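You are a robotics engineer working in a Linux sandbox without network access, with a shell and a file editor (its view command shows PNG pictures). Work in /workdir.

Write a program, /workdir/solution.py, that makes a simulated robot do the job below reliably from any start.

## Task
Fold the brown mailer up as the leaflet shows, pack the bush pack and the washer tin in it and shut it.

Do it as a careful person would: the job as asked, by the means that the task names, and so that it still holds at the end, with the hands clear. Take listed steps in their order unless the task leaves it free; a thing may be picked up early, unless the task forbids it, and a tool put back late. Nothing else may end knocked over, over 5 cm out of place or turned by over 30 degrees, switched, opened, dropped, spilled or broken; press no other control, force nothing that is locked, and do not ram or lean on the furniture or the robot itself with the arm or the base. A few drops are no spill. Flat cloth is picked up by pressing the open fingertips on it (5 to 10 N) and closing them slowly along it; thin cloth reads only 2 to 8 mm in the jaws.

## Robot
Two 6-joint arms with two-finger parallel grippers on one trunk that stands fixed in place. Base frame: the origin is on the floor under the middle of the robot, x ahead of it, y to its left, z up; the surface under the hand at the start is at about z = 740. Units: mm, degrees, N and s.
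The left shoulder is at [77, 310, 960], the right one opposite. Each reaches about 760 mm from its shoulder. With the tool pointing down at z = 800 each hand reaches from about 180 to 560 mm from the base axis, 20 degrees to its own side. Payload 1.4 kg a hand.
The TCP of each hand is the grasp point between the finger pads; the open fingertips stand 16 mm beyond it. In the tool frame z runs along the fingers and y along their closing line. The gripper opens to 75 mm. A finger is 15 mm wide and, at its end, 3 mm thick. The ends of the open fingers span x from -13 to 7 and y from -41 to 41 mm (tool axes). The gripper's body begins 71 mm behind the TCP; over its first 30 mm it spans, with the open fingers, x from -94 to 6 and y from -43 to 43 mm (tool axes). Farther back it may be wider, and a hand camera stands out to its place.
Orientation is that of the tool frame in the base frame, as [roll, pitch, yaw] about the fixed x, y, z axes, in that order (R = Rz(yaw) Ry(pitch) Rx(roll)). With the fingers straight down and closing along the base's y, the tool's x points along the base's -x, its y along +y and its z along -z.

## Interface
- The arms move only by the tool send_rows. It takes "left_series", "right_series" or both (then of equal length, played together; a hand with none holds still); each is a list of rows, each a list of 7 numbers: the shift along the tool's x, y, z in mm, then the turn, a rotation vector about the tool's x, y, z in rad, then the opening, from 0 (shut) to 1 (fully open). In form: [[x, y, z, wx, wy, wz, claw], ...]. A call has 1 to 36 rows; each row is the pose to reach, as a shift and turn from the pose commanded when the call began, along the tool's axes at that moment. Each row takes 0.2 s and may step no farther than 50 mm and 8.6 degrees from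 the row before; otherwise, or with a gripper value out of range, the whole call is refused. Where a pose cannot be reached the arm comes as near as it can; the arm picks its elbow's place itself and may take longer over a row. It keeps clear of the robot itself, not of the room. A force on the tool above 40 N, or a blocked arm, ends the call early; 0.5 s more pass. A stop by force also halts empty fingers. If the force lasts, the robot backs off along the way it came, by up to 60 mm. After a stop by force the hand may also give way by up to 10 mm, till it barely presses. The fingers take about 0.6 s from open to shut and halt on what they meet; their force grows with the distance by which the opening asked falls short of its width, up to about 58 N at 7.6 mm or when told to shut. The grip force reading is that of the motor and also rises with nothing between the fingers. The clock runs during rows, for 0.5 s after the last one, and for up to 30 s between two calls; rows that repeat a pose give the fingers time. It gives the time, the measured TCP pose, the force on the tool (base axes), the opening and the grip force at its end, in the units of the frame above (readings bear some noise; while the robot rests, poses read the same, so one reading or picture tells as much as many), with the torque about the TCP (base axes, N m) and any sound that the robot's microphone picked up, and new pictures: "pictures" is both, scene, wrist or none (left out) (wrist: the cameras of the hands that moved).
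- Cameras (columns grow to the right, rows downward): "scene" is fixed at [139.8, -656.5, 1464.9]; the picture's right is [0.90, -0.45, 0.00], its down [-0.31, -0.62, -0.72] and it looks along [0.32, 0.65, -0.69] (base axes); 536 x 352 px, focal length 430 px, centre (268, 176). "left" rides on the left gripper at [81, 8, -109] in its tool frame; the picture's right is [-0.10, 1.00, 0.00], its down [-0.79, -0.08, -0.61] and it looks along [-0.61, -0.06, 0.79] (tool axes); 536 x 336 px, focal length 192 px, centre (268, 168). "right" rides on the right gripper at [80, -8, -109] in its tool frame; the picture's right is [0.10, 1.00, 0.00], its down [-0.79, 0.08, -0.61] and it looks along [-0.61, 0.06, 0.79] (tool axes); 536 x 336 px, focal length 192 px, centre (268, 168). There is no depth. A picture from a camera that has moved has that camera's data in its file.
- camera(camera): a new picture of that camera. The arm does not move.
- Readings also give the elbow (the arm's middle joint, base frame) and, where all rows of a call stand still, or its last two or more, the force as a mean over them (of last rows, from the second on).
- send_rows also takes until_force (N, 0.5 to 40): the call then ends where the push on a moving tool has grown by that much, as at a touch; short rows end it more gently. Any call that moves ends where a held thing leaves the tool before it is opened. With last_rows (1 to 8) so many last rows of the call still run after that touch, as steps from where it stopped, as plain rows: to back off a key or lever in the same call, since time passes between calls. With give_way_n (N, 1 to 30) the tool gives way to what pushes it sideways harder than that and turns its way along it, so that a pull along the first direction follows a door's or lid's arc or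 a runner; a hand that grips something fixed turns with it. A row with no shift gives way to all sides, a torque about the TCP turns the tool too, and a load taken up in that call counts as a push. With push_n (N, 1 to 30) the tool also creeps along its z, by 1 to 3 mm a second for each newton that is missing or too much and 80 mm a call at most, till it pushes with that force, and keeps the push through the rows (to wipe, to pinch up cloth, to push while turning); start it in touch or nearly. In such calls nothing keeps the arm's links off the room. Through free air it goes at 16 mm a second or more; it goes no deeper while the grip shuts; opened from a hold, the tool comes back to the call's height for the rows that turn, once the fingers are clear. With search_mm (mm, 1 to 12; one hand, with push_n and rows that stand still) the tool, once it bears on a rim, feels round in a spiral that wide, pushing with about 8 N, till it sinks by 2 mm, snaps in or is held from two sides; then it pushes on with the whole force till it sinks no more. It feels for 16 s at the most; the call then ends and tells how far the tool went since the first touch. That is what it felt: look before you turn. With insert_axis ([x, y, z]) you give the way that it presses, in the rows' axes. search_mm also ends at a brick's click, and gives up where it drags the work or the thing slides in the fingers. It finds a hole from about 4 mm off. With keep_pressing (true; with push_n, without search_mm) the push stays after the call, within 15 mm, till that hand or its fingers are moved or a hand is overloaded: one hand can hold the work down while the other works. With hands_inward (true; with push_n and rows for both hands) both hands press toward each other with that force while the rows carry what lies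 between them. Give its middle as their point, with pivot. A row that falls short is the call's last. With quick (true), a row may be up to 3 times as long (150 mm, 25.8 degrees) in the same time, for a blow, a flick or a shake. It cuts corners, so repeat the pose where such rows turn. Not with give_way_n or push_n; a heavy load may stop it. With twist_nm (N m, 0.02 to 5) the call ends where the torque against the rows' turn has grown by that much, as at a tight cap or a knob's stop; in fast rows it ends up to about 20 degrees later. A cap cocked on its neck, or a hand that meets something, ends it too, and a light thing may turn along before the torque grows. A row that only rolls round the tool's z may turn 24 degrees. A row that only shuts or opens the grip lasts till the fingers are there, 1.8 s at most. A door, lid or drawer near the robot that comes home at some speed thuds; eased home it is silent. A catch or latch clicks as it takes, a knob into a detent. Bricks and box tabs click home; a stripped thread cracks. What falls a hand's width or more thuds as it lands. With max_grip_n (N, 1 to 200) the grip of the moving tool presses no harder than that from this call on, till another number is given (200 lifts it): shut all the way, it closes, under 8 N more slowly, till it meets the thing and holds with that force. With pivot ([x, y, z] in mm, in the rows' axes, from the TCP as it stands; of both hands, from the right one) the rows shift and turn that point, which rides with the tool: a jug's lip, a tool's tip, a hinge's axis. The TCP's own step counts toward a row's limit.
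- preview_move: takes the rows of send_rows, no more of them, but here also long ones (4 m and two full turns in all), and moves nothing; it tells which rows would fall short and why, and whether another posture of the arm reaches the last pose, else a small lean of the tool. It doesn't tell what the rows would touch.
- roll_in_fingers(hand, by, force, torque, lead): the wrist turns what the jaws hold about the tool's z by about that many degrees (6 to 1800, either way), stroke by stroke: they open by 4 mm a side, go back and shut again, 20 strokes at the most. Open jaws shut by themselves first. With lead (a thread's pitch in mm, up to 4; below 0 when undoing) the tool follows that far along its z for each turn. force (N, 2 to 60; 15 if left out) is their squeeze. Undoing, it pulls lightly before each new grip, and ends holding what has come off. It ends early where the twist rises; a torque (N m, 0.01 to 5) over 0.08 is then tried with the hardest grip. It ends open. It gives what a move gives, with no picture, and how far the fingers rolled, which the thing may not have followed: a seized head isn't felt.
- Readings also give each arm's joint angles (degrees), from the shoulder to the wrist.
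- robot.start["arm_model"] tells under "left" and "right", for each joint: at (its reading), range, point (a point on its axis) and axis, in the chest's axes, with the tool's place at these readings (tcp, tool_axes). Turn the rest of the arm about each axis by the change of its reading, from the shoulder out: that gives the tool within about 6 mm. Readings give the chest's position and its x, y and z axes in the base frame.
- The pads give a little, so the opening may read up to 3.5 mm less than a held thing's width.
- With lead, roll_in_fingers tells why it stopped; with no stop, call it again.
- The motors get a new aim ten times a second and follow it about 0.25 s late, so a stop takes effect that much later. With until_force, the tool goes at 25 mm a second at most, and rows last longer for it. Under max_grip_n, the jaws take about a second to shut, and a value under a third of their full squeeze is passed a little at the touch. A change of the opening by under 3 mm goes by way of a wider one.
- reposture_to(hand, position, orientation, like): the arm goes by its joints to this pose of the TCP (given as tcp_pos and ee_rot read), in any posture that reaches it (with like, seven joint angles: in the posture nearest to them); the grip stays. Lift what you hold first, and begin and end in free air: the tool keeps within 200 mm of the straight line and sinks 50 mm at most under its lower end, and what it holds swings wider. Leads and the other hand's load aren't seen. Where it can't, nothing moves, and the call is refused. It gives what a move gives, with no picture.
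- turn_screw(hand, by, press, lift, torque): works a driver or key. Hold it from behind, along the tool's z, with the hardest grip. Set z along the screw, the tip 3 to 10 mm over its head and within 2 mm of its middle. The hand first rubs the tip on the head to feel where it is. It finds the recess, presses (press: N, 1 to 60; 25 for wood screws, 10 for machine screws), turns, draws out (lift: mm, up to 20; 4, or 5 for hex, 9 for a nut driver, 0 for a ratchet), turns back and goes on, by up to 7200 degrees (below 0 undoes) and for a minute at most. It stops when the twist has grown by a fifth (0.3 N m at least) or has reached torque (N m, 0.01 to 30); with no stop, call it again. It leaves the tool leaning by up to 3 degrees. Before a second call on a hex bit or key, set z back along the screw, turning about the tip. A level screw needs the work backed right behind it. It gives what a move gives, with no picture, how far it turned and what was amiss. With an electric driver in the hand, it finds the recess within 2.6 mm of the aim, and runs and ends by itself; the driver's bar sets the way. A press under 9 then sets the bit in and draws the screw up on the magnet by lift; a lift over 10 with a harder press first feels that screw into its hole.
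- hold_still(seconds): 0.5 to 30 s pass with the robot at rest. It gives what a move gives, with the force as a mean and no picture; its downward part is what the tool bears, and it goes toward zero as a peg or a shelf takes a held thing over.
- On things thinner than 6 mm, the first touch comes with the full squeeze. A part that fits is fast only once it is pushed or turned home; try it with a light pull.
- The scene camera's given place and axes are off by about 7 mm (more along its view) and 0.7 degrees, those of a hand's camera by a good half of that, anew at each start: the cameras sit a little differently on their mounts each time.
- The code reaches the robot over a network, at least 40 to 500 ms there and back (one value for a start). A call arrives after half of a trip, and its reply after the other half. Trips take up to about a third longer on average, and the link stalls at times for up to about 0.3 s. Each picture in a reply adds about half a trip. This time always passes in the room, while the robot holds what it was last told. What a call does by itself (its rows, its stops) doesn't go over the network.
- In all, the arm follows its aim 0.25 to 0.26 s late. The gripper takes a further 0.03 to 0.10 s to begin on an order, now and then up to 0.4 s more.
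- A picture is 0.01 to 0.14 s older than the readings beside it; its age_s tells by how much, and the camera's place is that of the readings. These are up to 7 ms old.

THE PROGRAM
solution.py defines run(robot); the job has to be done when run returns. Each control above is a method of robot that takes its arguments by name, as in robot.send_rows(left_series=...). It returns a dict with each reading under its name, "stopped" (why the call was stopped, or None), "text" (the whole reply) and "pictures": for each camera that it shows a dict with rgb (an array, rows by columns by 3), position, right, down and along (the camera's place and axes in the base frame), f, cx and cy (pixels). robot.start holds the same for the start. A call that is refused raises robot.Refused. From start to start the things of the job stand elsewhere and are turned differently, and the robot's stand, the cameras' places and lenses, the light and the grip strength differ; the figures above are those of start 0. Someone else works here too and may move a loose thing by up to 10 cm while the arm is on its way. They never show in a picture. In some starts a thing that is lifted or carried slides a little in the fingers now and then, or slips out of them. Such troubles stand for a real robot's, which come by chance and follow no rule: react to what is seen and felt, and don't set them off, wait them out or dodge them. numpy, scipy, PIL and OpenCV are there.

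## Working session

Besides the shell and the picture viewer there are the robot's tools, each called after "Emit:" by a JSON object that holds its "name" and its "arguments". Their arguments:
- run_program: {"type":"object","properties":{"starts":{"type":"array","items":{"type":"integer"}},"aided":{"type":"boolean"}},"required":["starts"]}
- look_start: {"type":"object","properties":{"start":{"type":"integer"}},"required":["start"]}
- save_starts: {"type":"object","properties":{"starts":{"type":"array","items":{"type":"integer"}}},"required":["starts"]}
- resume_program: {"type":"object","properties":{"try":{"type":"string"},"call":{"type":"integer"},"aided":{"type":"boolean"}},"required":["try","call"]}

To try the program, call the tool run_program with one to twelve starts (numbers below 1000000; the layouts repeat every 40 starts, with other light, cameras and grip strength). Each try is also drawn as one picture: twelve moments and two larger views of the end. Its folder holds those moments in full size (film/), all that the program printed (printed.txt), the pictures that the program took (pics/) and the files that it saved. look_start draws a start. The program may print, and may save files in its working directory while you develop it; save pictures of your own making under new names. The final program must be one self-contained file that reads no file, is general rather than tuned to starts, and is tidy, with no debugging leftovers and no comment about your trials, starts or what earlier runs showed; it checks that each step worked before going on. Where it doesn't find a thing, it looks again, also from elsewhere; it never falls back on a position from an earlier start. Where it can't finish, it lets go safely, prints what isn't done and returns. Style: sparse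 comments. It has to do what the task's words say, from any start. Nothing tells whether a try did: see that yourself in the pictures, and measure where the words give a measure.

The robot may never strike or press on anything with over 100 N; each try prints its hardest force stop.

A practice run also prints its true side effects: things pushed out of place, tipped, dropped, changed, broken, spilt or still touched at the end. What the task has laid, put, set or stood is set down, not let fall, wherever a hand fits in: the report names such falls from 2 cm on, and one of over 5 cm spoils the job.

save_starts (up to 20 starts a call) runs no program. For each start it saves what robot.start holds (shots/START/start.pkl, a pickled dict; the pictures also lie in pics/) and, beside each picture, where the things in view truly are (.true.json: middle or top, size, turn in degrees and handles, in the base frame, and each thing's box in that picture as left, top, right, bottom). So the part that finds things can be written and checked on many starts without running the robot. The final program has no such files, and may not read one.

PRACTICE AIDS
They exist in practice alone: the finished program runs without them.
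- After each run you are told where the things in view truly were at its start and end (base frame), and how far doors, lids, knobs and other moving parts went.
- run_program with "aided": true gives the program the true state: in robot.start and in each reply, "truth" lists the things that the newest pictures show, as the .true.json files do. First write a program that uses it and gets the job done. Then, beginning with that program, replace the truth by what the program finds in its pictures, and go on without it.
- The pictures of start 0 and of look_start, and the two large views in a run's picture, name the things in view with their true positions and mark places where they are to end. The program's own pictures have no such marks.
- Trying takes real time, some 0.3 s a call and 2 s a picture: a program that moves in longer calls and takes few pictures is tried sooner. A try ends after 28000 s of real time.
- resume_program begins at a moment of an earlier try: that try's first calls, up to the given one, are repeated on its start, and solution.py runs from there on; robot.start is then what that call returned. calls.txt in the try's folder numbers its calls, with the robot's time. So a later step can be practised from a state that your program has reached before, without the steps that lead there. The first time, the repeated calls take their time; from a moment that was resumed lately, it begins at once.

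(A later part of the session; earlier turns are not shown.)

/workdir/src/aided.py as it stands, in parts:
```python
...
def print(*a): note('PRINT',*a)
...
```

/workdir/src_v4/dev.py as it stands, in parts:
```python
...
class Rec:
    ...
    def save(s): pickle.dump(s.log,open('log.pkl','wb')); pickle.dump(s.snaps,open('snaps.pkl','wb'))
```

```bash
cd /workdir && diff solution.py runs/076_start271/solution.py && echo same; ls runs | tail -14; cat inside.py; python3 inside.py 076; ls runs/076_start241 runs/076_start241/film; ls runs/076_start241/pics | tail
```

```text
same
074_start231
075_start231
076_start241
076_start244
076_start246
076_start250
076_start251
076_start256
076_start262
076_start265
076_start271
076_start272
076_start276
076_start311
import sys,glob,json,numpy as np
from PIL import Image,ImageDraw
run=sys.argv[1]
ims=[]
for d in sorted(glob.glob(f'runs/{run}_start*')):
    best=[]
    for j in sorted(glob.glob(d+'/pics/*_left.json'),key=lambda s:int(s.split('/')[-1].split('_')[0])):
        c=json.load(open(j))
        p=np.array(c['position']); a=np.array(c['along'])
        best.append((j,p,a))
    if len(sys.argv)>2:
        for j,p,a in best[-40:]: print(j,p.round(),a.round(2))
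        break
    cand=[j for j,p,a in best if abs(p[1]-108)<45 and 960<p[2]<1020 and abs(a[1]+0.75)<0.1]
    j=cand[-1]
    im=Image.open(j[:-4]+'png').convert('RGB').crop((150,50,390,244)).resize((325,262))
    ImageDraw.Draw(im).text((3,3),d.split('start')[1]+' '+j.split('/')[-1],fill=(255,255,0))
    ims.append(im)
if ims:
    W,H=ims[0].size;c=4;r=(len(ims)+c-1)//c
    o=Image.new('RGB',(W*c,H*r))
    for k,im in enumerate(ims):o.paste(im,(k%c*W,k//c*H))
    o.save('v/a.png')
runs/076_start241:
calls.txt
film
film.png
pics
printed.txt
solution.py

runs/076_start241/film:
00_0s.png
01_40s.png
02_79s.png
03_120s.png
04_167s.png
05_230s.png
06_333s.png
07_473s.png
08_658s.png
09_774s.png
10_911s.png
11_1028s.png
603_right.json
603_right.png
622_left.json
622_left.png
623_right.json
623_right.png
626_left.json
626_left.png
627_right.json
627_right.png
```

View /workdir/v/a.png

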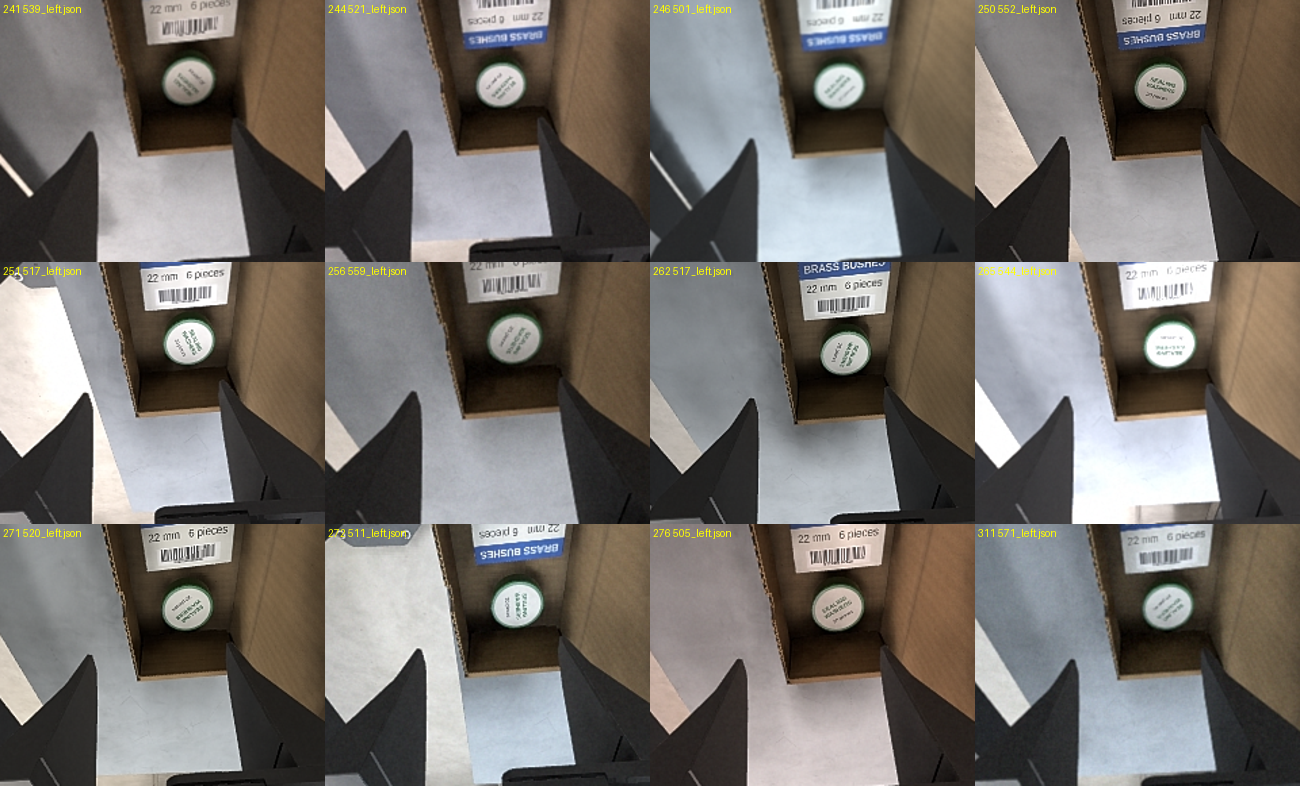

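```bash
cd /workdir && python3 - <<'E'
import glob
from PIL import Image,ImageDraw
ims=[]
for d in sorted(glob.glob('runs/076_start*')):
    f=sorted(glob.glob(d+'/film/*.png'))[-1]
    im=Image.open(f).convert('RGB'); 
    s=im.size
    im=im.resize((400,int(400*s[1]/s[0])))
    ImageDraw.Draw(im).text((3,3),d.split('start')[1]+' '+f.split('/')[-1],fill=(255,255,0)); ims.append(im)
print(s, Image.open(d+'/film.png').size)
W,H=ims[0].size
o=Image.new('RGB',(W*4,H*3))
for k,im in enumerate(ims):o.paste(im,(k%4*W,k//4*H))
o.save('v/b.png')
ims=[]
for d in sorted(glob.glob('runs/076_start*')):
    for side in('left','right'):
        f=sorted(glob.glob(d+f'/pics/*_{side}.png'),key=lambda s:int(s.split('/')[-1].split('_')[0]))[-1]
        im=Image.open(f).convert('RGB').resize((335,210))
        ImageDraw.Draw(im).text((3,3),d.split('start')[1]+' '+f.split('/')[-1],fill=(255,255,0)); ims.append(im)
W,H=ims[0].size
o=Image.new('RGB',(W*4,H*6))
for k,im in enumerate(ims):o.paste(im,(k%4*W,k//4*H))
o.save('v/c.png')
E
tail -n 3 runs/076_start*/printed.txt | cut -c1-200
```

```text
(640, 400) (1280, 1000)
==> runs/076_start241/printed.txt <==
The mailer is folded, packed and shut.

==> runs/076_start244/printed.txt <==
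The mailer is folded, packed and shut.

==> runs/076_start246/printed.txt <==
The mailer is folded, packed and shut.

==> runs/076_start250/printed.txt <==
While trying to lift the front wall: stopped in row 1 (right hand): the force on the tool passed its limit at 40 N (the readings are from after the stop); the commanded pose is now the measured one
The mailer is folded, packed and shut.

==> runs/076_start251/printed.txt <==
The mailer is folded, packed and shut.

==> runs/076_start256/printed.txt <==
While trying to lift the front wall: stopped in row 14 (right hand): the force on the tool passed its limit at 40 N (the readings are from after the stop); the commanded pose is now the measured one
The mailer is folded, packed and shut.

==> runs/076_start262/printed.txt <==
The mailer is folded, packed and shut.

==> runs/076_start265/printed.txt <==
The mailer is folded, packed and shut.

==> runs/076_start271/printed.txt <==
The mailer is folded, packed and shut.

==> runs/076_start272/printed.txt <==
While trying to move the bush pack out of the way: the bush pack is not where it was
The mailer is folded, packed and shut.

==> runs/076_start276/printed.txt <==
The mailer is folded, packed and shut.

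==> runs/076_start311/printed.txt <==
While trying to move the bush pack out of the way: stopped in row 7 (left hand): the held thing left the tool; the commanded pose is now the measured one
While trying to lift the front wall: stopped in row 1 (right hand): the force on the tool passed its limit at 40 N (the readings are from after the stop); the commanded pose is now the measured one
The mailer is folded, packed and shut.
```

View /workdir/v/b.png

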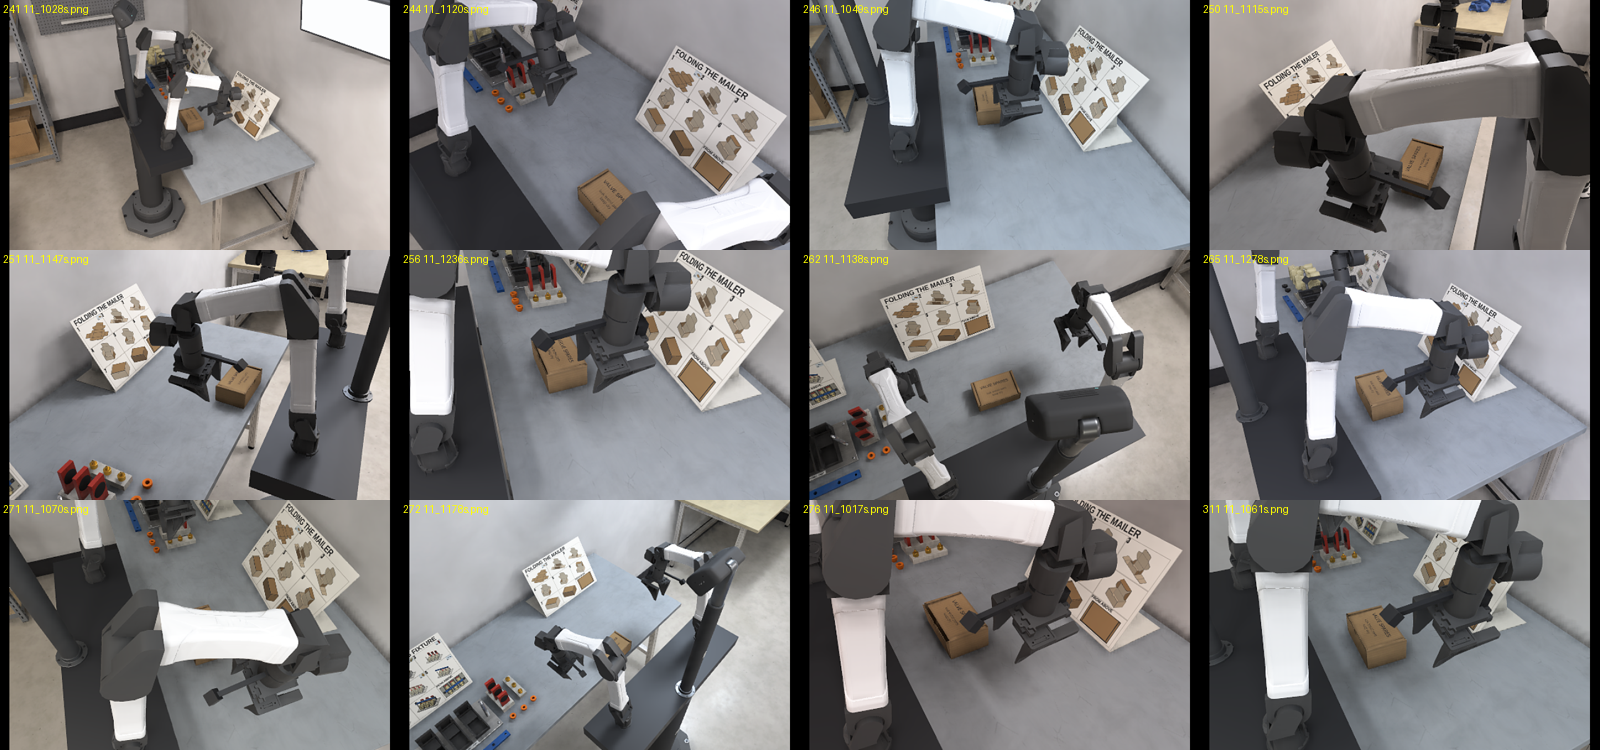

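View /workdir/v/c.png

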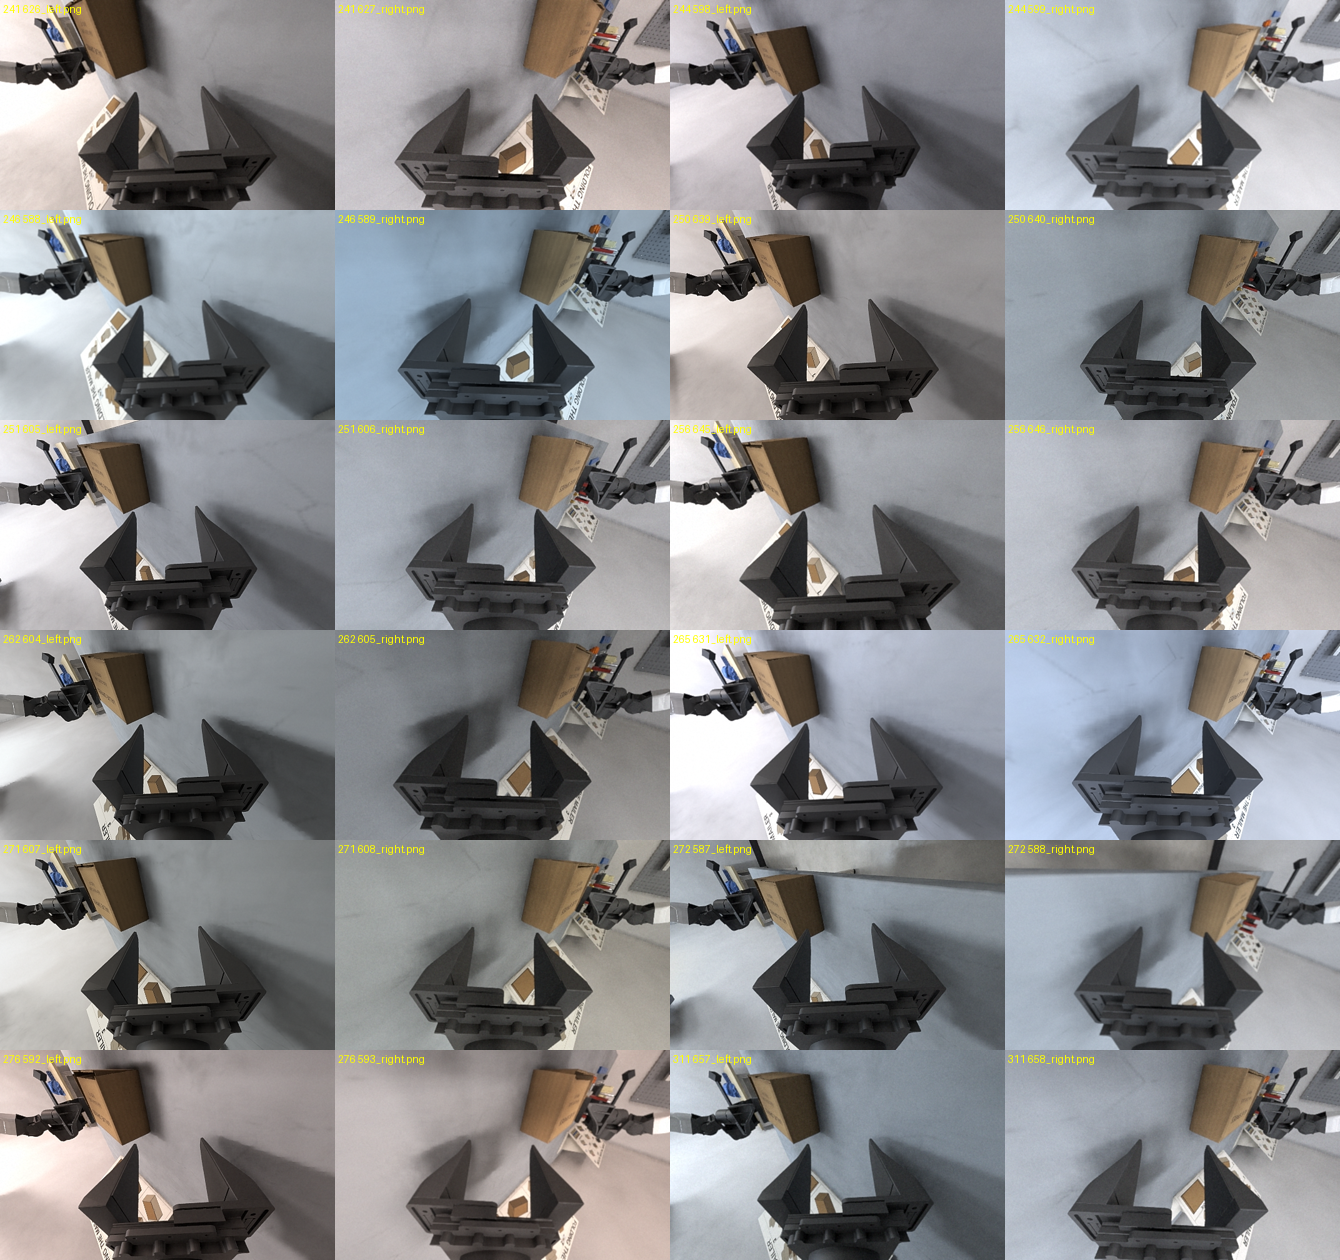

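```bash
cd /workdir && python3 - <<'E'
import glob
from PIL import Image,ImageDraw
c={'276':(157,125),'256':(160,113),'246':(188,102),'241':(193,118),'262':(197,139),'311':(177,137)}
ims=[]
for s,(x,y) in c.items():
    d=f'runs/076_start{s}'
    f=sorted(glob.glob(d+'/film/*.png'))[-1]
    x*=1.6;y*=1.6
    row=[Image.open(f).convert('RGB').crop((int(x-70),int(y-60),int(x+70),int(y+60))).resize((280,240),Image.LANCZOS)]
    for side,box in(('left',(105,0,275,165)),('right',(275,0,445,165))):
        f=sorted(glob.glob(d+f'/pics/*_{side}.png'),key=lambda s:int(s.split('/')[-1].split('_')[0]))[-1]
        row.append(Image.open(f).convert('RGB').crop(box).resize((280,240),Image.LANCZOS))
    for im in row:
        im=im.point(lambda v:min(255,int(255*(v/255)**0.7)))
        ImageDraw.Draw(im).text((3,3),s,fill=(255,0,0)); ims.append(im)
W,H=ims[0].size
o=Image.new('RGB',(W*6,H*3))
for k,im in enumerate(ims):o.paste(im,(k%6*W,k//6*H))
o.save('v/b.png')
E
tail -n 12 runs/076_start276/calls.txt | cut -c1-220; grep -n "def " solution.py | tail -30
```

```text
530 1007.0 s reposture_to
531 1007.9 s reposture_to
532 1009.1 s hold_still
533 1009.2 s camera
534 1009.4 s camera
535 1011.5 s send_rows
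536 1012.6 s hold_still
537 1012.8 s camera
538 1013.0 s camera
539 1015.6 s send_rows
540 1016.4 s reposture_to
541 1017.3 s reposture_to
1292:    def fold_ears(self, hand, other):
1301:    def square_back(self, hand, other, top):
1306:    def lift_side(self, hand, other):
1320:    def lift_bent_side(self, hand):
1326:    def click_tabs(self, hand):
1337:    def roll_side(self, hand, other):
1359:    def press_wall(self, hand, x):
1364:    def stow(self, hand, name):
1381:    def holds(self, hand, name, area):
1391:    def fold_wing(self, hand, other, top=163):
1392:        def behind(deg, aside, **more):
1410:    def fold_tuck(self, hand, other, top):
1411:        def on_flap(deg, r=30, x=38):
1426:    def shut(self, hand, other):
1432:        def astride(lid, tuck, gap=42, aside=2, front=4.5, rear=2.5):
1463:    def press_lid(self, hand):
1469:    def lid_is_down(self):
1476:    def work(self, what, done, step, tries=3):
1477:        def attempt(k):
1483:    def fold(self, what, folds, slack, step, tries=3):
1485:        def attempt(k):
1492:    def keep_in_place(self):
1499:    def get_ready(self):
1505:    def raise_walls(self):
1516:    def turn_ears_in(self):
1522:    def lock_sides(self):
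1530:    def pack(self):
1534:    def prepare_lid(self):
1540:    def shut_lid(self):
1546:def run(robot):
```

View /workdir/v/b.png

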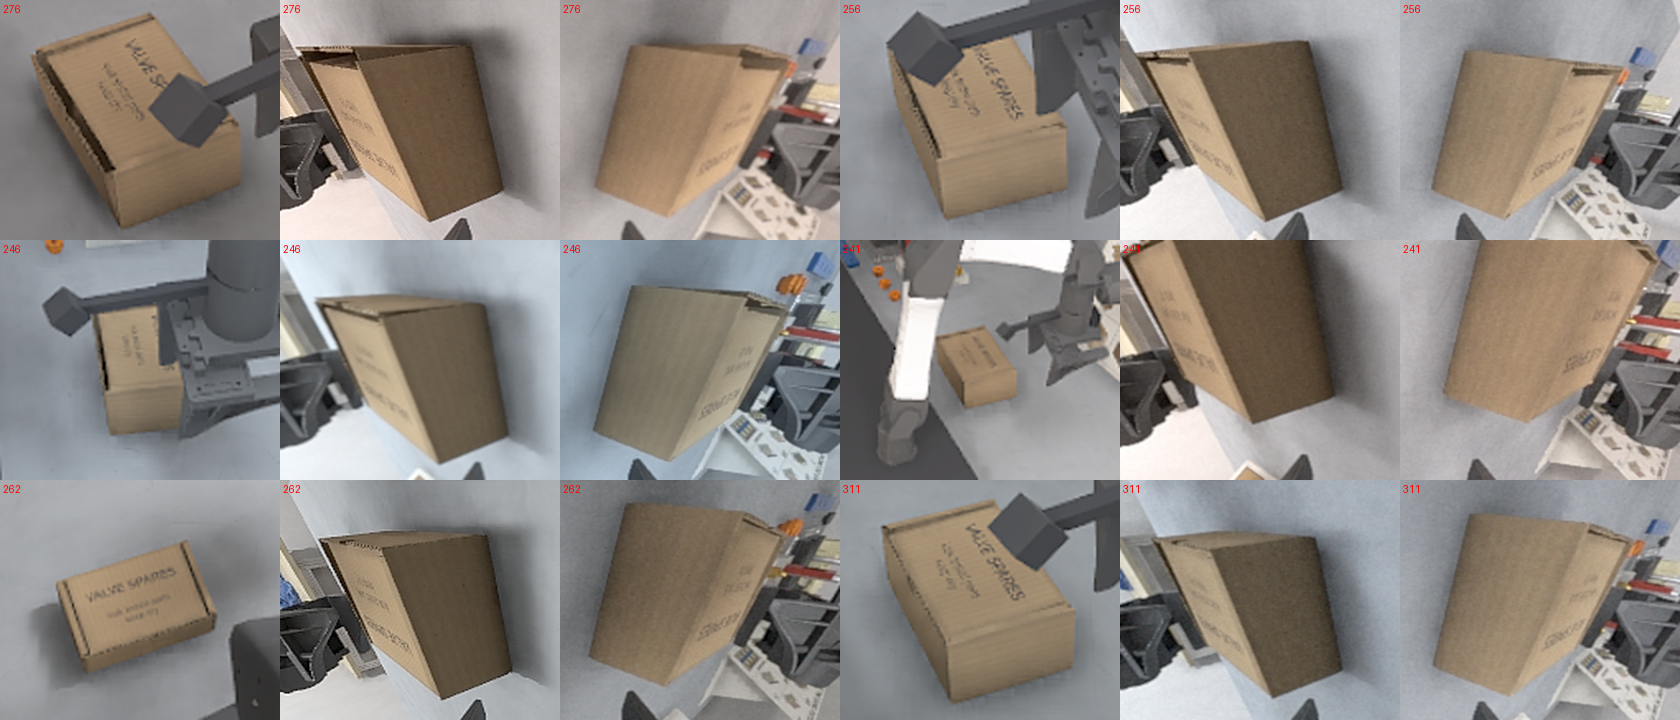

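View /workdir/runs/076_start276/film.png

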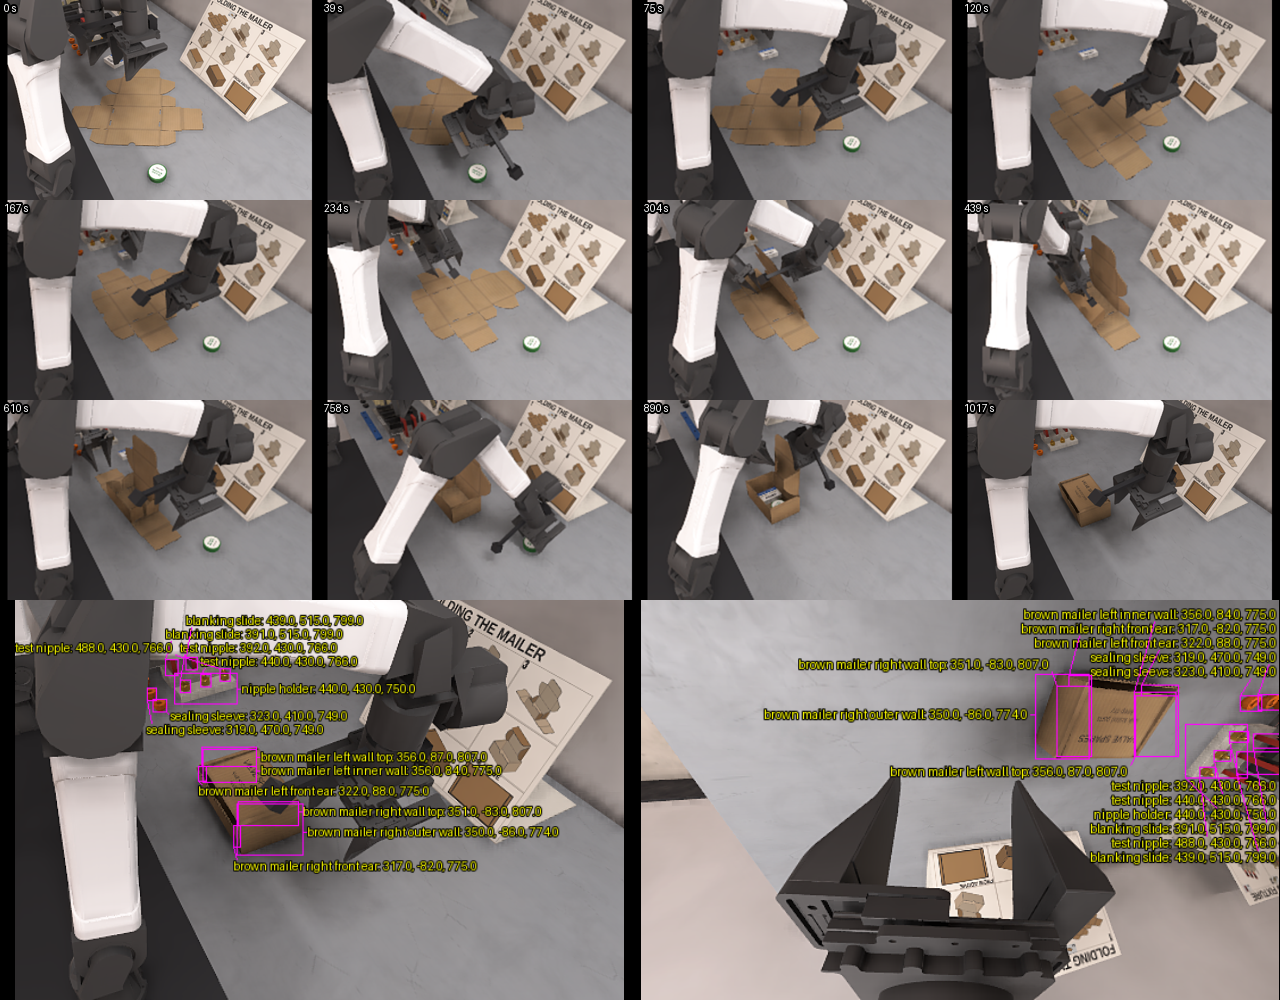

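```bash
cd /workdir && cat mk.py all.sh final.py; wc -l src/*.py; cat src/fold.py src/main.py
```

```text
# python3 mk.py [run:call] step step ...   (+step: log the truth after each move)
import sys,pickle,base64,subprocess
from lg import rundir
a=sys.argv[1:]; snap=b''
if a[0][0].isdigit():
    r,c=a.pop(0).split(':'); R=rundir(r); S=pickle.load(open(R+'snaps.pkl','rb')); c=int(c); print(R)
    d=pickle.loads(S[max(n for n in S if n<=c)])
    if c not in S: d['me']['state']=[l['look']['after'] for l in pickle.load(open(R+'log.pkl','rb')) if 'look' in l and l['n']<=c][-1]
    snap=pickle.dumps(dict(d,n=c))
src=''.join(open(f'src/{m}.py').read() for m in 'kin card arms vision items push watch move fold dev aided'.split())+f'\nSNAP={base64.b64encode(snap)!r}\nSTEPS={a!r}\n'
open('solution.py','w').write(src); exec(compile(src,'solution.py','exec'),{})
python3 mk.py 'get_ready()' 'raise_walls()' 'turn_ears_in()' 'lock_sides()' 'pack()' 'prepare_lid()' 'shut_lid()'
src=''.join(open(f'src/{m}.py').read() for m in 'kin card arms vision items push watch move fold main'.split())
open('solution.py','w').write(src); exec(compile(src,'solution.py','exec'),{})
   56 src/aided.py
  191 src/arms.py
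   45 src/card.py
   43 src/dev.py
  379 src/fold.py
   67 src/items.py
  112 src/kin.py
   15 src/main.py
  241 src/move.py
  119 src/push.py
  267 src/vision.py
  122 src/watch.py
 1657 total


NUDGES = (0, 2, -2, 3.5, -3.5, 1, -1, 2.5)
ABOVE = dict(x=10, y=-25, z=140, out=10, spin=90)
# First and last angle, seconds there, and the hand's attitude at 0, 60, 120 and 165 degrees.
EAR_STROKES = {
    'back': ((-8, 95, 1, dict(z=18, out=52, front=(2, 20, 20, 20), spin=0)),
             (25, 168, 8, dict(z=22, out=(50, 50, 35, 35), front=(10, 10, 12, 22), spin=(114, 120, 120, 105)))),
    'front': ((-8, 166, 8, dict(z=24, out=50, front=0, spin=90)),),
}
SIDE_WALL = {'outer wall': 90, 'wall top': 80, 'inner wall': 100}
BESIDE_LID = dict(x=170, y=62, z=230, out=45, spin=90, tilt=-3, gap=50)


class Folder(Mover):
    """The handwork on the card. A crease springs back about half way, so each is bent well past square."""

    def pinch_lift(self, hand, x, y, top, grip, out=0):
        """One finger stands at (x, y) behind the hinge, the other levers the panel up by its edge."""
        way = np.sign(y)

        def tilted(deg, width, slide=0.0, **more):
            return dict(x=x, y=y + way * slide, out=out, front=way * deg, spin=90, off=way * width / 2, **more)

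        self.approach(hand, **tilted(-2, OPEN, z=50, bear=0.68))
        self.bear_down(hand, 18 + grip / 2.4)
        hand.to(gap=0).dwell(4)
        self.play(max_grip_n=grip)
        for deg in sweep(-2, top, 3):
            step = tilted(deg, 72 - 2 * (deg / 45) ** 2, 1.5, bear=1, press=np.interp(deg, (15, 45), (18 + grip / 2.4, 9 + grip)))
            T = hand.tool(hand.at | step)
            if hand.reaches(**step) and joints_for(hand.name, T)[1] > 0.5 and room(T, TRUNK_EDGE) > 10:
                top = abs(hand.to(**step).at['front'])
        self.linger(6)
        hand.to(**tilted(top, 70, 1.5, z=4, gap=OPEN, press=0)).to(**tilted(top, 70, 4, z=11))
        hand.to(**tilted(top - 7, 70, 4, z=43))
        self.play(max_grip_n=200)
        self.rest(hand.to(z=120, front=10 + 10 * way))

    def swing_lid(self, hand, top, seconds, exact=False):
        def behind(deg, clear=0, x=56, load=0):
            r, aside, out, front, spin = (np.interp(deg, (60, 100, 115, 130), v) for v in (
                (195, 190, 120, 56), (22, 9, 8, 4), (50, 50, 40, 28), (24, 8, 0, 0), (15, 0, 0, 0)))
            way, z = arc(r, deg, aside + clear)
            fy, up = arc(0, deg, -load / r)
            return dict(x=x, y=54 + way, z=z, out=out, front=front, spin=spin, gap=0, fy=fy, press=THICK / 2 - up)

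        start = max(12, self.angle('back wall'))
        self.approach(hand, **behind(start, -10, 170))
        hand.to(**behind(start, 12, 100)).to(**behind(start, 12))
        for deg in sweep(start, top, 5):
            hand.to(**behind(deg, load=220))
        if exact:
            self.linger(2)
            _, y, z = self.arms.tip(hand) - (0, 54, THICK / 2)
            hand.to(**behind(top + np.clip(1.5 * (top - 2 - np.degrees(np.arctan2(z, y))), -4, 9), load=220))
        self.linger(seconds)
        for deg in sweep(top, 0.5 * top, 7):
            hand.to(**behind(deg, 6))
        self.rest(hand.to(x=170))

    def raise_back(self, hand, other):
        y, front, spin = (np.interp(self.state[0], (252, 345), v) for v in ((8, -15), (-1, 22), (90, 100)))
        self.hold(other, x=65, y=y, out=45, front=front, spin=spin, gap=15)
        self.expect(self.angle('back wall') + self.angle('base'), 'back wall')
        self.expect(0, 'base')
        self.swing_lid(hand, 83 + front, 3)
        self.release(other)

    def crease_back(self, hand, other):
        self.hold(other, x=190, y=0, out=30, spin=90)
        self.swing_lid(hand, 147, 18, exact=True)
        self.expect(-8, 'left back ear', 'right back ear')
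        self.release(other)

    def crease_front(self, hand, other, lean, top=154):
        def behind(deg, r, load=0, **more):
            way, z = arc(r, deg, 3)
            fy, up = arc(0, deg, load / r)
            return dict(x=-30, y=-54 - way, z=max(z, 5), out=25, front=min(16, lean + deg / 4), spin=min(90, 82 + deg / 8),
                        gap=0, fy=fy, press=up - THICK / 2) | more

        self.hold(other, x=190, y=0, out=30, spin=90)
        self.approach(hand, **behind(0, 76, z=120, front=0))
        hand.to(z=30).to(step=15, z=5).to(step=8, turn=4, **behind(0, 58))
        for deg in sweep(0, top, 10):
            hand.to(**behind(deg, np.interp(deg, (0, 40, 90), (58, 48, 52)), min(220, 5 * deg)))
        self.linger(15)
        self.expect(-8, 'left front ear', 'right front ear')
        for deg in sweep(top, 100, 15):
            hand.to(**behind(deg, 54))
        self.rest(hand.to(z=130, front=0))
        self.release(other)

    def pinch_front(self, hand):
        self.approach(hand, x=70, y=-60, z=130, out=48, spin=90, gap=45)
        hand.to(x=31, y=-54, z=85).to(step=15, z=42).ease_shut()
        self.play()

    def leave_front(self, hand):
        self.rest(hand.to(gap=40).dwell(1).to(z=90, x=hand.at['x'] + 30).to(z=140, x=130))

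    def draw_to_bench(self, hand):
        self.pinch_front(hand)
        self.leave_front(hand.carry(self.bench, 15).dwell(2))

    def fold_ear(self, hand, wall, start, top, seconds, leans):
        way = 1 if wall == 'back' else -1
        hinge = 55.4 + arc(20, self.angle(wall + ' wall'))[0]

        def behind(deg, aside, **more):
            along, inward = arc(38, deg, aside)
            lean = {key: np.interp(deg, (0, 60, 120, 165), np.resize(v, 4)) for key, v in leans.items()}
            return dict(x=84.8 + along, y=way * (hinge - inward), gap=0, **lean) | more

        if start < 0:
            start = min(start, self.angle(f'{hand.name} {wall} ear') + 3)
        self.approach(hand, **behind(start, 18, x=200, z=90))
        hand.to(x=180, z=35).to(**behind(start, 18))
        self.play()
        for deg in sweep(start, top, 14):
            hand.to(**behind(deg, 5))
        self.linger(seconds)
        for deg in sweep(top, 0.4 * top, 20):
            hand.to(**behind(deg, 6))
        hand.to(x=180, z=50)

    def fold_ears(self, hand, other):
        self.pinch_front(other)
        for wall, strokes in EAR_STROKES.items():
            if self.angle(f'{hand.name} {wall} ear') < 70:
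                for stroke in strokes:
                    self.fold_ear(hand, wall, *stroke)
        self.rest(hand)
        self.leave_front(other)

    def square_back(self, hand, other, top):
        self.pinch_front(other)
        self.swing_lid(hand, top, 0.5)
        self.leave_front(other)

    def lift_side(self, hand, other):
        """The holding hand tips the box so that a finger gets under the flat side wall."""
        level = other.at
        self.approach(hand, x=250, y=-12, z=90, out=50, front=25, gap=0)
        other.to(x=level['x'] + 7, z=level['z'] + 8, out=level['out'] + 10, turn=2)
        self.play()
        hand.to(x=242, z=12).to(step=12, x=195).to(step=12, x=192, z=32, out=58)
        self.play()
        other.to(**level, turn=2)
        for deg in sweep(18, 90, 8):
            way, z = arc(105, deg, 4)
            gap = np.interp(deg, (50, 90), (0, 52))
            hand.to(x=88.2 + way, z=z, out=60, gap=gap, off=gap / 2)

    def lift_bent_side(self, hand):
        self.approach(hand, x=220, y=-12, z=80, out=55, front=25, off=-OPEN / 2)
        for deg in sweep(20, 90, 8):
            way, z = arc(46, deg, 4)
            hand.to(x=88.2 + way, z=z)

    def click_tabs(self, hand):
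        """Rocking the pinch one way lifts the tabs over the floor; the other way sinks them into their slots."""
        z = self.arms.tip(hand)[2] - 1
        for rock, grip in ((6, 12), (9, 20), (12, 28)):
            hand.to(x=64, z=z, gap=34, off=17, out=-rock).to(x=83, off=0, gap=24).ease_shut().to(out=rock - 6, turn=2).dwell(1)
            self.play(max_grip_n=48)
            hand.dwell(2).to(out=-11, turn=1.5)
            self.play(max_grip_n=grip)
            if self.arms.clicks >= 2:
                return

    def roll_side(self, hand, other):
        bent = self.inspect(*(f'{hand.name} {part}' for part in SIDE_WALL))[1:].sum() > 60
        self.arms.clicks = 0
        self.pinch_front(other)
        if bent:
            self.lift_bent_side(hand)
        else:
            self.lift_side(hand, other)
        # The lower finger keeps the outer wall upright while the upper one rolls the inner wall over.
        for deg in sweep(55 * bent, 155, 10):
            way, z = arc(np.interp(deg, (0, 90), (47, 42)), 90 + deg, 2)
            x, z = np.interp(deg, (0, 90), (88, 81.3)) + way, 66 + z
            across, down = 91 - x, max(0, z - 48)
            gap = np.hypot(across, down)
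            hand.to(x=x, z=z, out=min(60, np.degrees(np.arctan2(down, across))), gap=gap, off=gap / 2)
        self.play()
        self.click_tabs(hand)
        hand.to(gap=40, out=0).dwell(1).to(z=95, y=-35, out=10)
        self.play(max_grip_n=200)
        self.rest(hand.to(z=110, x=120))
        self.leave_front(other)

    def press_wall(self, hand, x):
        self.approach(hand, x=x, y=-10, z=120, out=6, front=15, spin=90, gap=0)
        hand.to(z=76).to(step=3, z=68).to(press=6).dwell(2).to(press=13).dwell(3).to(press=0)
        self.rest(hand.to(z=120))

    def stow(self, hand, name):
        if self.grasp(hand, name)[1] != dict(front=STOW_LEAN, out=0):
            self.set_aside(hand, name, self.spot(hand, footprint(self.pose)))
        slot = -28 if self.cargo.sum() * hand.s > 0 else 28
        self.take(hand, name)
        hand.to(z=38).carry(self.pose @ frame(p=(230 * hand.s, -12, 0)))
        self.play(carrying=True)
        hand.at = dict(hand.at, x=230, y=-12)
        self.look(self.arms.other(hand))
        hand.anchor = self.pose
        hand.to(x=165).to(x=140, z=88).to(x=slot).to(y=4, z=80).to(step=15, z=20).to(step=5, z=10)
        self.play(carrying=True)
        hand.to(gap=61).dwell(2).to(step=15, z=80).to(y=-30, z=110)
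        self.play(max_grip_n=200)
        del self.loads[hand]
        self.rest(hand.to(x=200))

    def holds(self, hand, name, area):
        """Whether about that much of the box's floor is covered."""
        if self.places[name] is None:
            self.approach(hand, **dict(ABOVE, x=150, y=-50))
            view, = self.views(hand.to(x=ABOVE['x']).to(**ABOVE))
            self.rest(hand.to(y=-50).to(x=150))
            floor = block(range(-76, 77), range(-48, 49), [20])
            self.cargo = floor[view.unrolled(view.brown(), apply(self.pose, floor[None]))[0] < 0, 0]
        return len(self.cargo) > area

    def fold_wing(self, hand, other, top=163):
        def behind(deg, aside, **more):
            along, inward = arc(40, deg, aside)
            return dict(x=76.7 + along, y=61 - inward, z=125, gap=0, out=62, front=np.interp(deg, (0, 90), (0, 40)),
                        spin=-30) | more

        self.approach(other, **BESIDE_LID)
        other.to(x=100, z=205).to(step=15, x=52, z=156).to(gap=0).dwell(2)
        self.play()
        self.approach(hand, **behind(0, 25, x=200))
        hand.to(**behind(0, 25))
        for deg in sweep(0, top, 12):
            hand.to(**behind(deg, 6))
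        self.linger(8)
        for deg in sweep(top, 80, 20):
            hand.to(**behind(deg, 8))
        self.rest(hand.to(x=200, z=160))
        self.rest(other.to(gap=50).dwell(1).to(x=100, z=205).to(**BESIDE_LID))

    def fold_tuck(self, hand, other, top):
        def on_flap(deg, r=30, x=38):
            way, z = arc(r, 90 + deg)
            return dict(x=x, y=62 + way + max(0, deg) * 0.25, z=169 + z, out=60, tilt=deg)

        self.pinch_front(other)
        self.approach(hand, **BESIDE_LID)
        hand.to(x=110, z=210).to(step=15, **on_flap(-3)).to(gap=0).dwell(2)
        for deg in sweep(-3, top, 7):
            hand.to(**on_flap(deg))
        self.linger(8)
        for deg in sweep(top, 50, 7):
            hand.to(**on_flap(deg))
        self.rest(hand.to(gap=30).dwell(1).to(**on_flap(50, 70, 130)))
        self.leave_front(other)

    def shut(self, hand, other):
        """One finger curls the tuck flap in while the other brings the lid down; the other hand backs the box."""
        hinge = 54 + arc(65, self.angle('back wall'))[0]
        lean, curl = self.angle('back wall') + self.angle('lid') - 90, self.angle('tuck flap')
        start, lag = max(12, lean + 8), np.zeros(2)

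        def astride(lid, tuck, gap=42, aside=2, front=4.5, rear=2.5):
            tilt = np.interp(lid, (18, 30, 42, 68), (8, 12, 18, 34))
            along, down = way_of(90 + lid), way_of(90 + lid + tuck)
            r = 38 if gap > 42 else np.linalg.solve(np.c_[-down, -along], 39 * way_of(tilt))[0]
            y, z = (np.interp(lid, (0, 25), (hinge, 54.5)), 66.2) + lag + (
                104.7 * along + r * down + aside * way_of(lid + tuck))
            force = front * way_of(lid + tuck) + rear * way_of(lid)
            return dict(x=0, y=y, z=z, gap=gap, off=gap / 2, out=24, tilt=tilt, spin=90, fy=-force[0], press=force[1],
                        bear=0.5)

        self.approach(other, x=170, y=82, z=70, out=56, front=-10, gap=0)
        other.to(x=110, z=25).to(x=26).to(y=hinge + 5)
        self.play()
        self.approach(hand, **astride(lean, curl, 62, 2, 0, 0) | dict(x=140, z=235))
        hand.to(x=0, z=225).to(step=15, **astride(lean, curl, 62, 6, 0, 0))
        for tuck in sweep(curl, 108, 20):
            hand.to(step=10, **astride(np.interp(tuck, (70, 108), (lean, start)), tuck, 62, rear=0))
        for lid in (*sweep(start, 68, 9), 68):
            hand.to(step=10, **astride(lid, 112))
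            self.play()
            lag = np.clip(0.3 * lag + 0.7 * ((hand.at['y'], hand.at['z']) - self.arms.tip(hand)[1:]), (-28, -18), 5)
        y, z = vec(hand.at['y'], hand.at['z']) + 42 * way_of(34)
        hand.at = dict(hand.at, y=y, z=z, off=-21, bear=-0.5)
        hand.to(gap=OPEN, off=-OPEN / 2, tilt=10, z=z - 9, y=y - 3, fy=-1, press=4, bear=1, step=6, turn=4)
        self.play()
        hand.to(step=4, y=-18, z=66, fy=0, press=12).to(step=2, y=-30)
        self.linger(12)
        hand.to(step=4, z=80, press=0).to(z=150)
        self.play()
        self.rest(hand, other.to(y=80).to(x=120).to(x=180, z=100))

    def press_lid(self, hand):
        self.approach(hand, x=0, y=-25, z=150, out=15, spin=90, gap=0)
        hand.to(z=110).to(step=4, z=66, press=12)
        self.linger(15)
        self.rest(hand.to(step=4, z=80, press=0).to(z=150))

    def lid_is_down(self):
        self.look(*(hand.to(x=200, y=0, z=45, out=50) for hand in self.hands), changed=('lid',))
        self.rest(*self.hands)
        return self.angle('back wall') + self.angle('lid') > 170


class Job(Folder):
    def work(self, what, done, step, tries=3):
        def attempt(k):
            self.keep_in_place()
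            step(k)

        self.achieve(what, done, attempt, tries)

    def fold(self, what, folds, slack, step, tries=3):
        """Repeats the step till the folds are seen within slack of their angles."""
        def attempt(k):
            step(k)
            for fold, deg in folds.items():
                self.expect(deg, fold)

        self.work(what, lambda: np.all(self.inspect(*folds) + slack > list(folds.values())), attempt, tries)

    def keep_in_place(self):
        if self.angle('front wall') < 65:
            self.lay_out(self.slack)
        elif self.angle('lid') < 12:
            self.achieve('bring the box back', lambda: self.lies_in_place(self.slack),
                         lambda _: self.draw_to_bench(self.left if self.state[1] > 0 else self.right))

    def get_ready(self):
        self.achieve('find the blank', lambda: self.table is not None, lambda _: self.survey())
        self.choose_bench(294, 372)
        self.lay_out(12)
        self.work('see the blank from close by', lambda: self.studied, lambda _: self.study())

    def raise_walls(self):
        left, right = self.hands
        self.work('lift the back wall', lambda: self.inspect('back wall', 'base').sum() > 8,
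                  lambda k: self.pinch_lift(right, 95, 43.7 + NUDGES[k], 48, 16), len(NUDGES))
        self.fold('raise the back wall', {'back wall': 48, 'base': 0}, 15, lambda _: self.raise_back(right, left))
        self.choose_bench(180, 380)
        self.fold('lift the front wall', {'front wall': 14}, 5,
                  lambda k: self.pinch_lift(right, 74, NUDGES[k] - 46.5, 42, 10, 5), len(NUDGES))
        self.fold('stand the back wall up', {'back wall': 85}, 8, lambda _: self.crease_back(right, left))
        self.fold('stand the front wall up', {'front wall': 85}, 10, lambda k: self.crease_front(right, left, 14 - 3 * k))

    def turn_ears_in(self):
        for hand, other in self.pairs:
            self.fold(f'fold the {hand.name} ears in', {f'{hand.name} back ear': 85, f'{hand.name} front ear': 90}, 25,
                      lambda _: self.fold_ears(hand, other))
        self.fold('square the back wall', {'back wall': 86}, 4, lambda k: self.square_back(*self.hands, 100 + 4 * k))

    def lock_sides(self):
        for hand, other in self.pairs:
            locked = {f'{hand.name} {part}': deg for part, deg in SIDE_WALL.items()}
            self.fold(f'roll the {hand.name} wall in', locked, (12, 90, 90), lambda _: self.roll_side(hand, other), 4)
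            self.expect([*locked.values(), 90, 90], *locked, hand.name + ' front ear', hand.name + ' back ear')
            self.work(f'click the {hand.name} tabs home', lambda: self.arms.clicks >= 2,
                      lambda k: self.press_wall(hand, 80 - NUDGES[k]), len(NUDGES))

    def pack(self):
        for hand, name, area in zip((self.right, self.left), ITEMS, (1100, 4000)):
            self.work(f'pack the {name}', lambda: self.holds(hand, name, area), lambda _: self.stow(hand, name), 5)

    def prepare_lid(self):
        for hand, other in self.pairs:
            self.fold(f'fold the {hand.name} lid wing', {f'{hand.name} lid wing': 91}, 10,
                      lambda _: self.fold_wing(hand, other))
        self.fold('fold the tuck flap', {'tuck flap': 48}, 12, lambda k: self.fold_tuck(self.right, self.left, 76 + 4 * k))

    def shut_lid(self):
        self.choose_bench(226, 358)
        self.fold('tuck the lid in', {'lid': 92, 'tuck flap': 88}, 24, lambda _: self.shut(self.right, self.left), 4)
        self.achieve('press the lid home', self.lid_is_down, lambda _: self.press_lid(self.right))


def run(robot):
    job = Job(robot)
    steps = {'lay the blank out': job.get_ready, 'raise the walls': job.raise_walls, 'turn the ears in': job.turn_ears_in,
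             'lock the side walls': job.lock_sides, 'pack the items': job.pack, 'fold the flaps': job.prepare_lid,
             'shut the lid': job.shut_lid}
    for k, step in enumerate(steps.values()):
        try:
            step()
        except (Unfinished, Setback, robot.Refused) as why:
            job.withdraw()
            print(f'Stopped ({why}). Not done: {", ".join(list(steps)[k:])}.')
            return
    print('The mailer is folded, packed and shut.')
```

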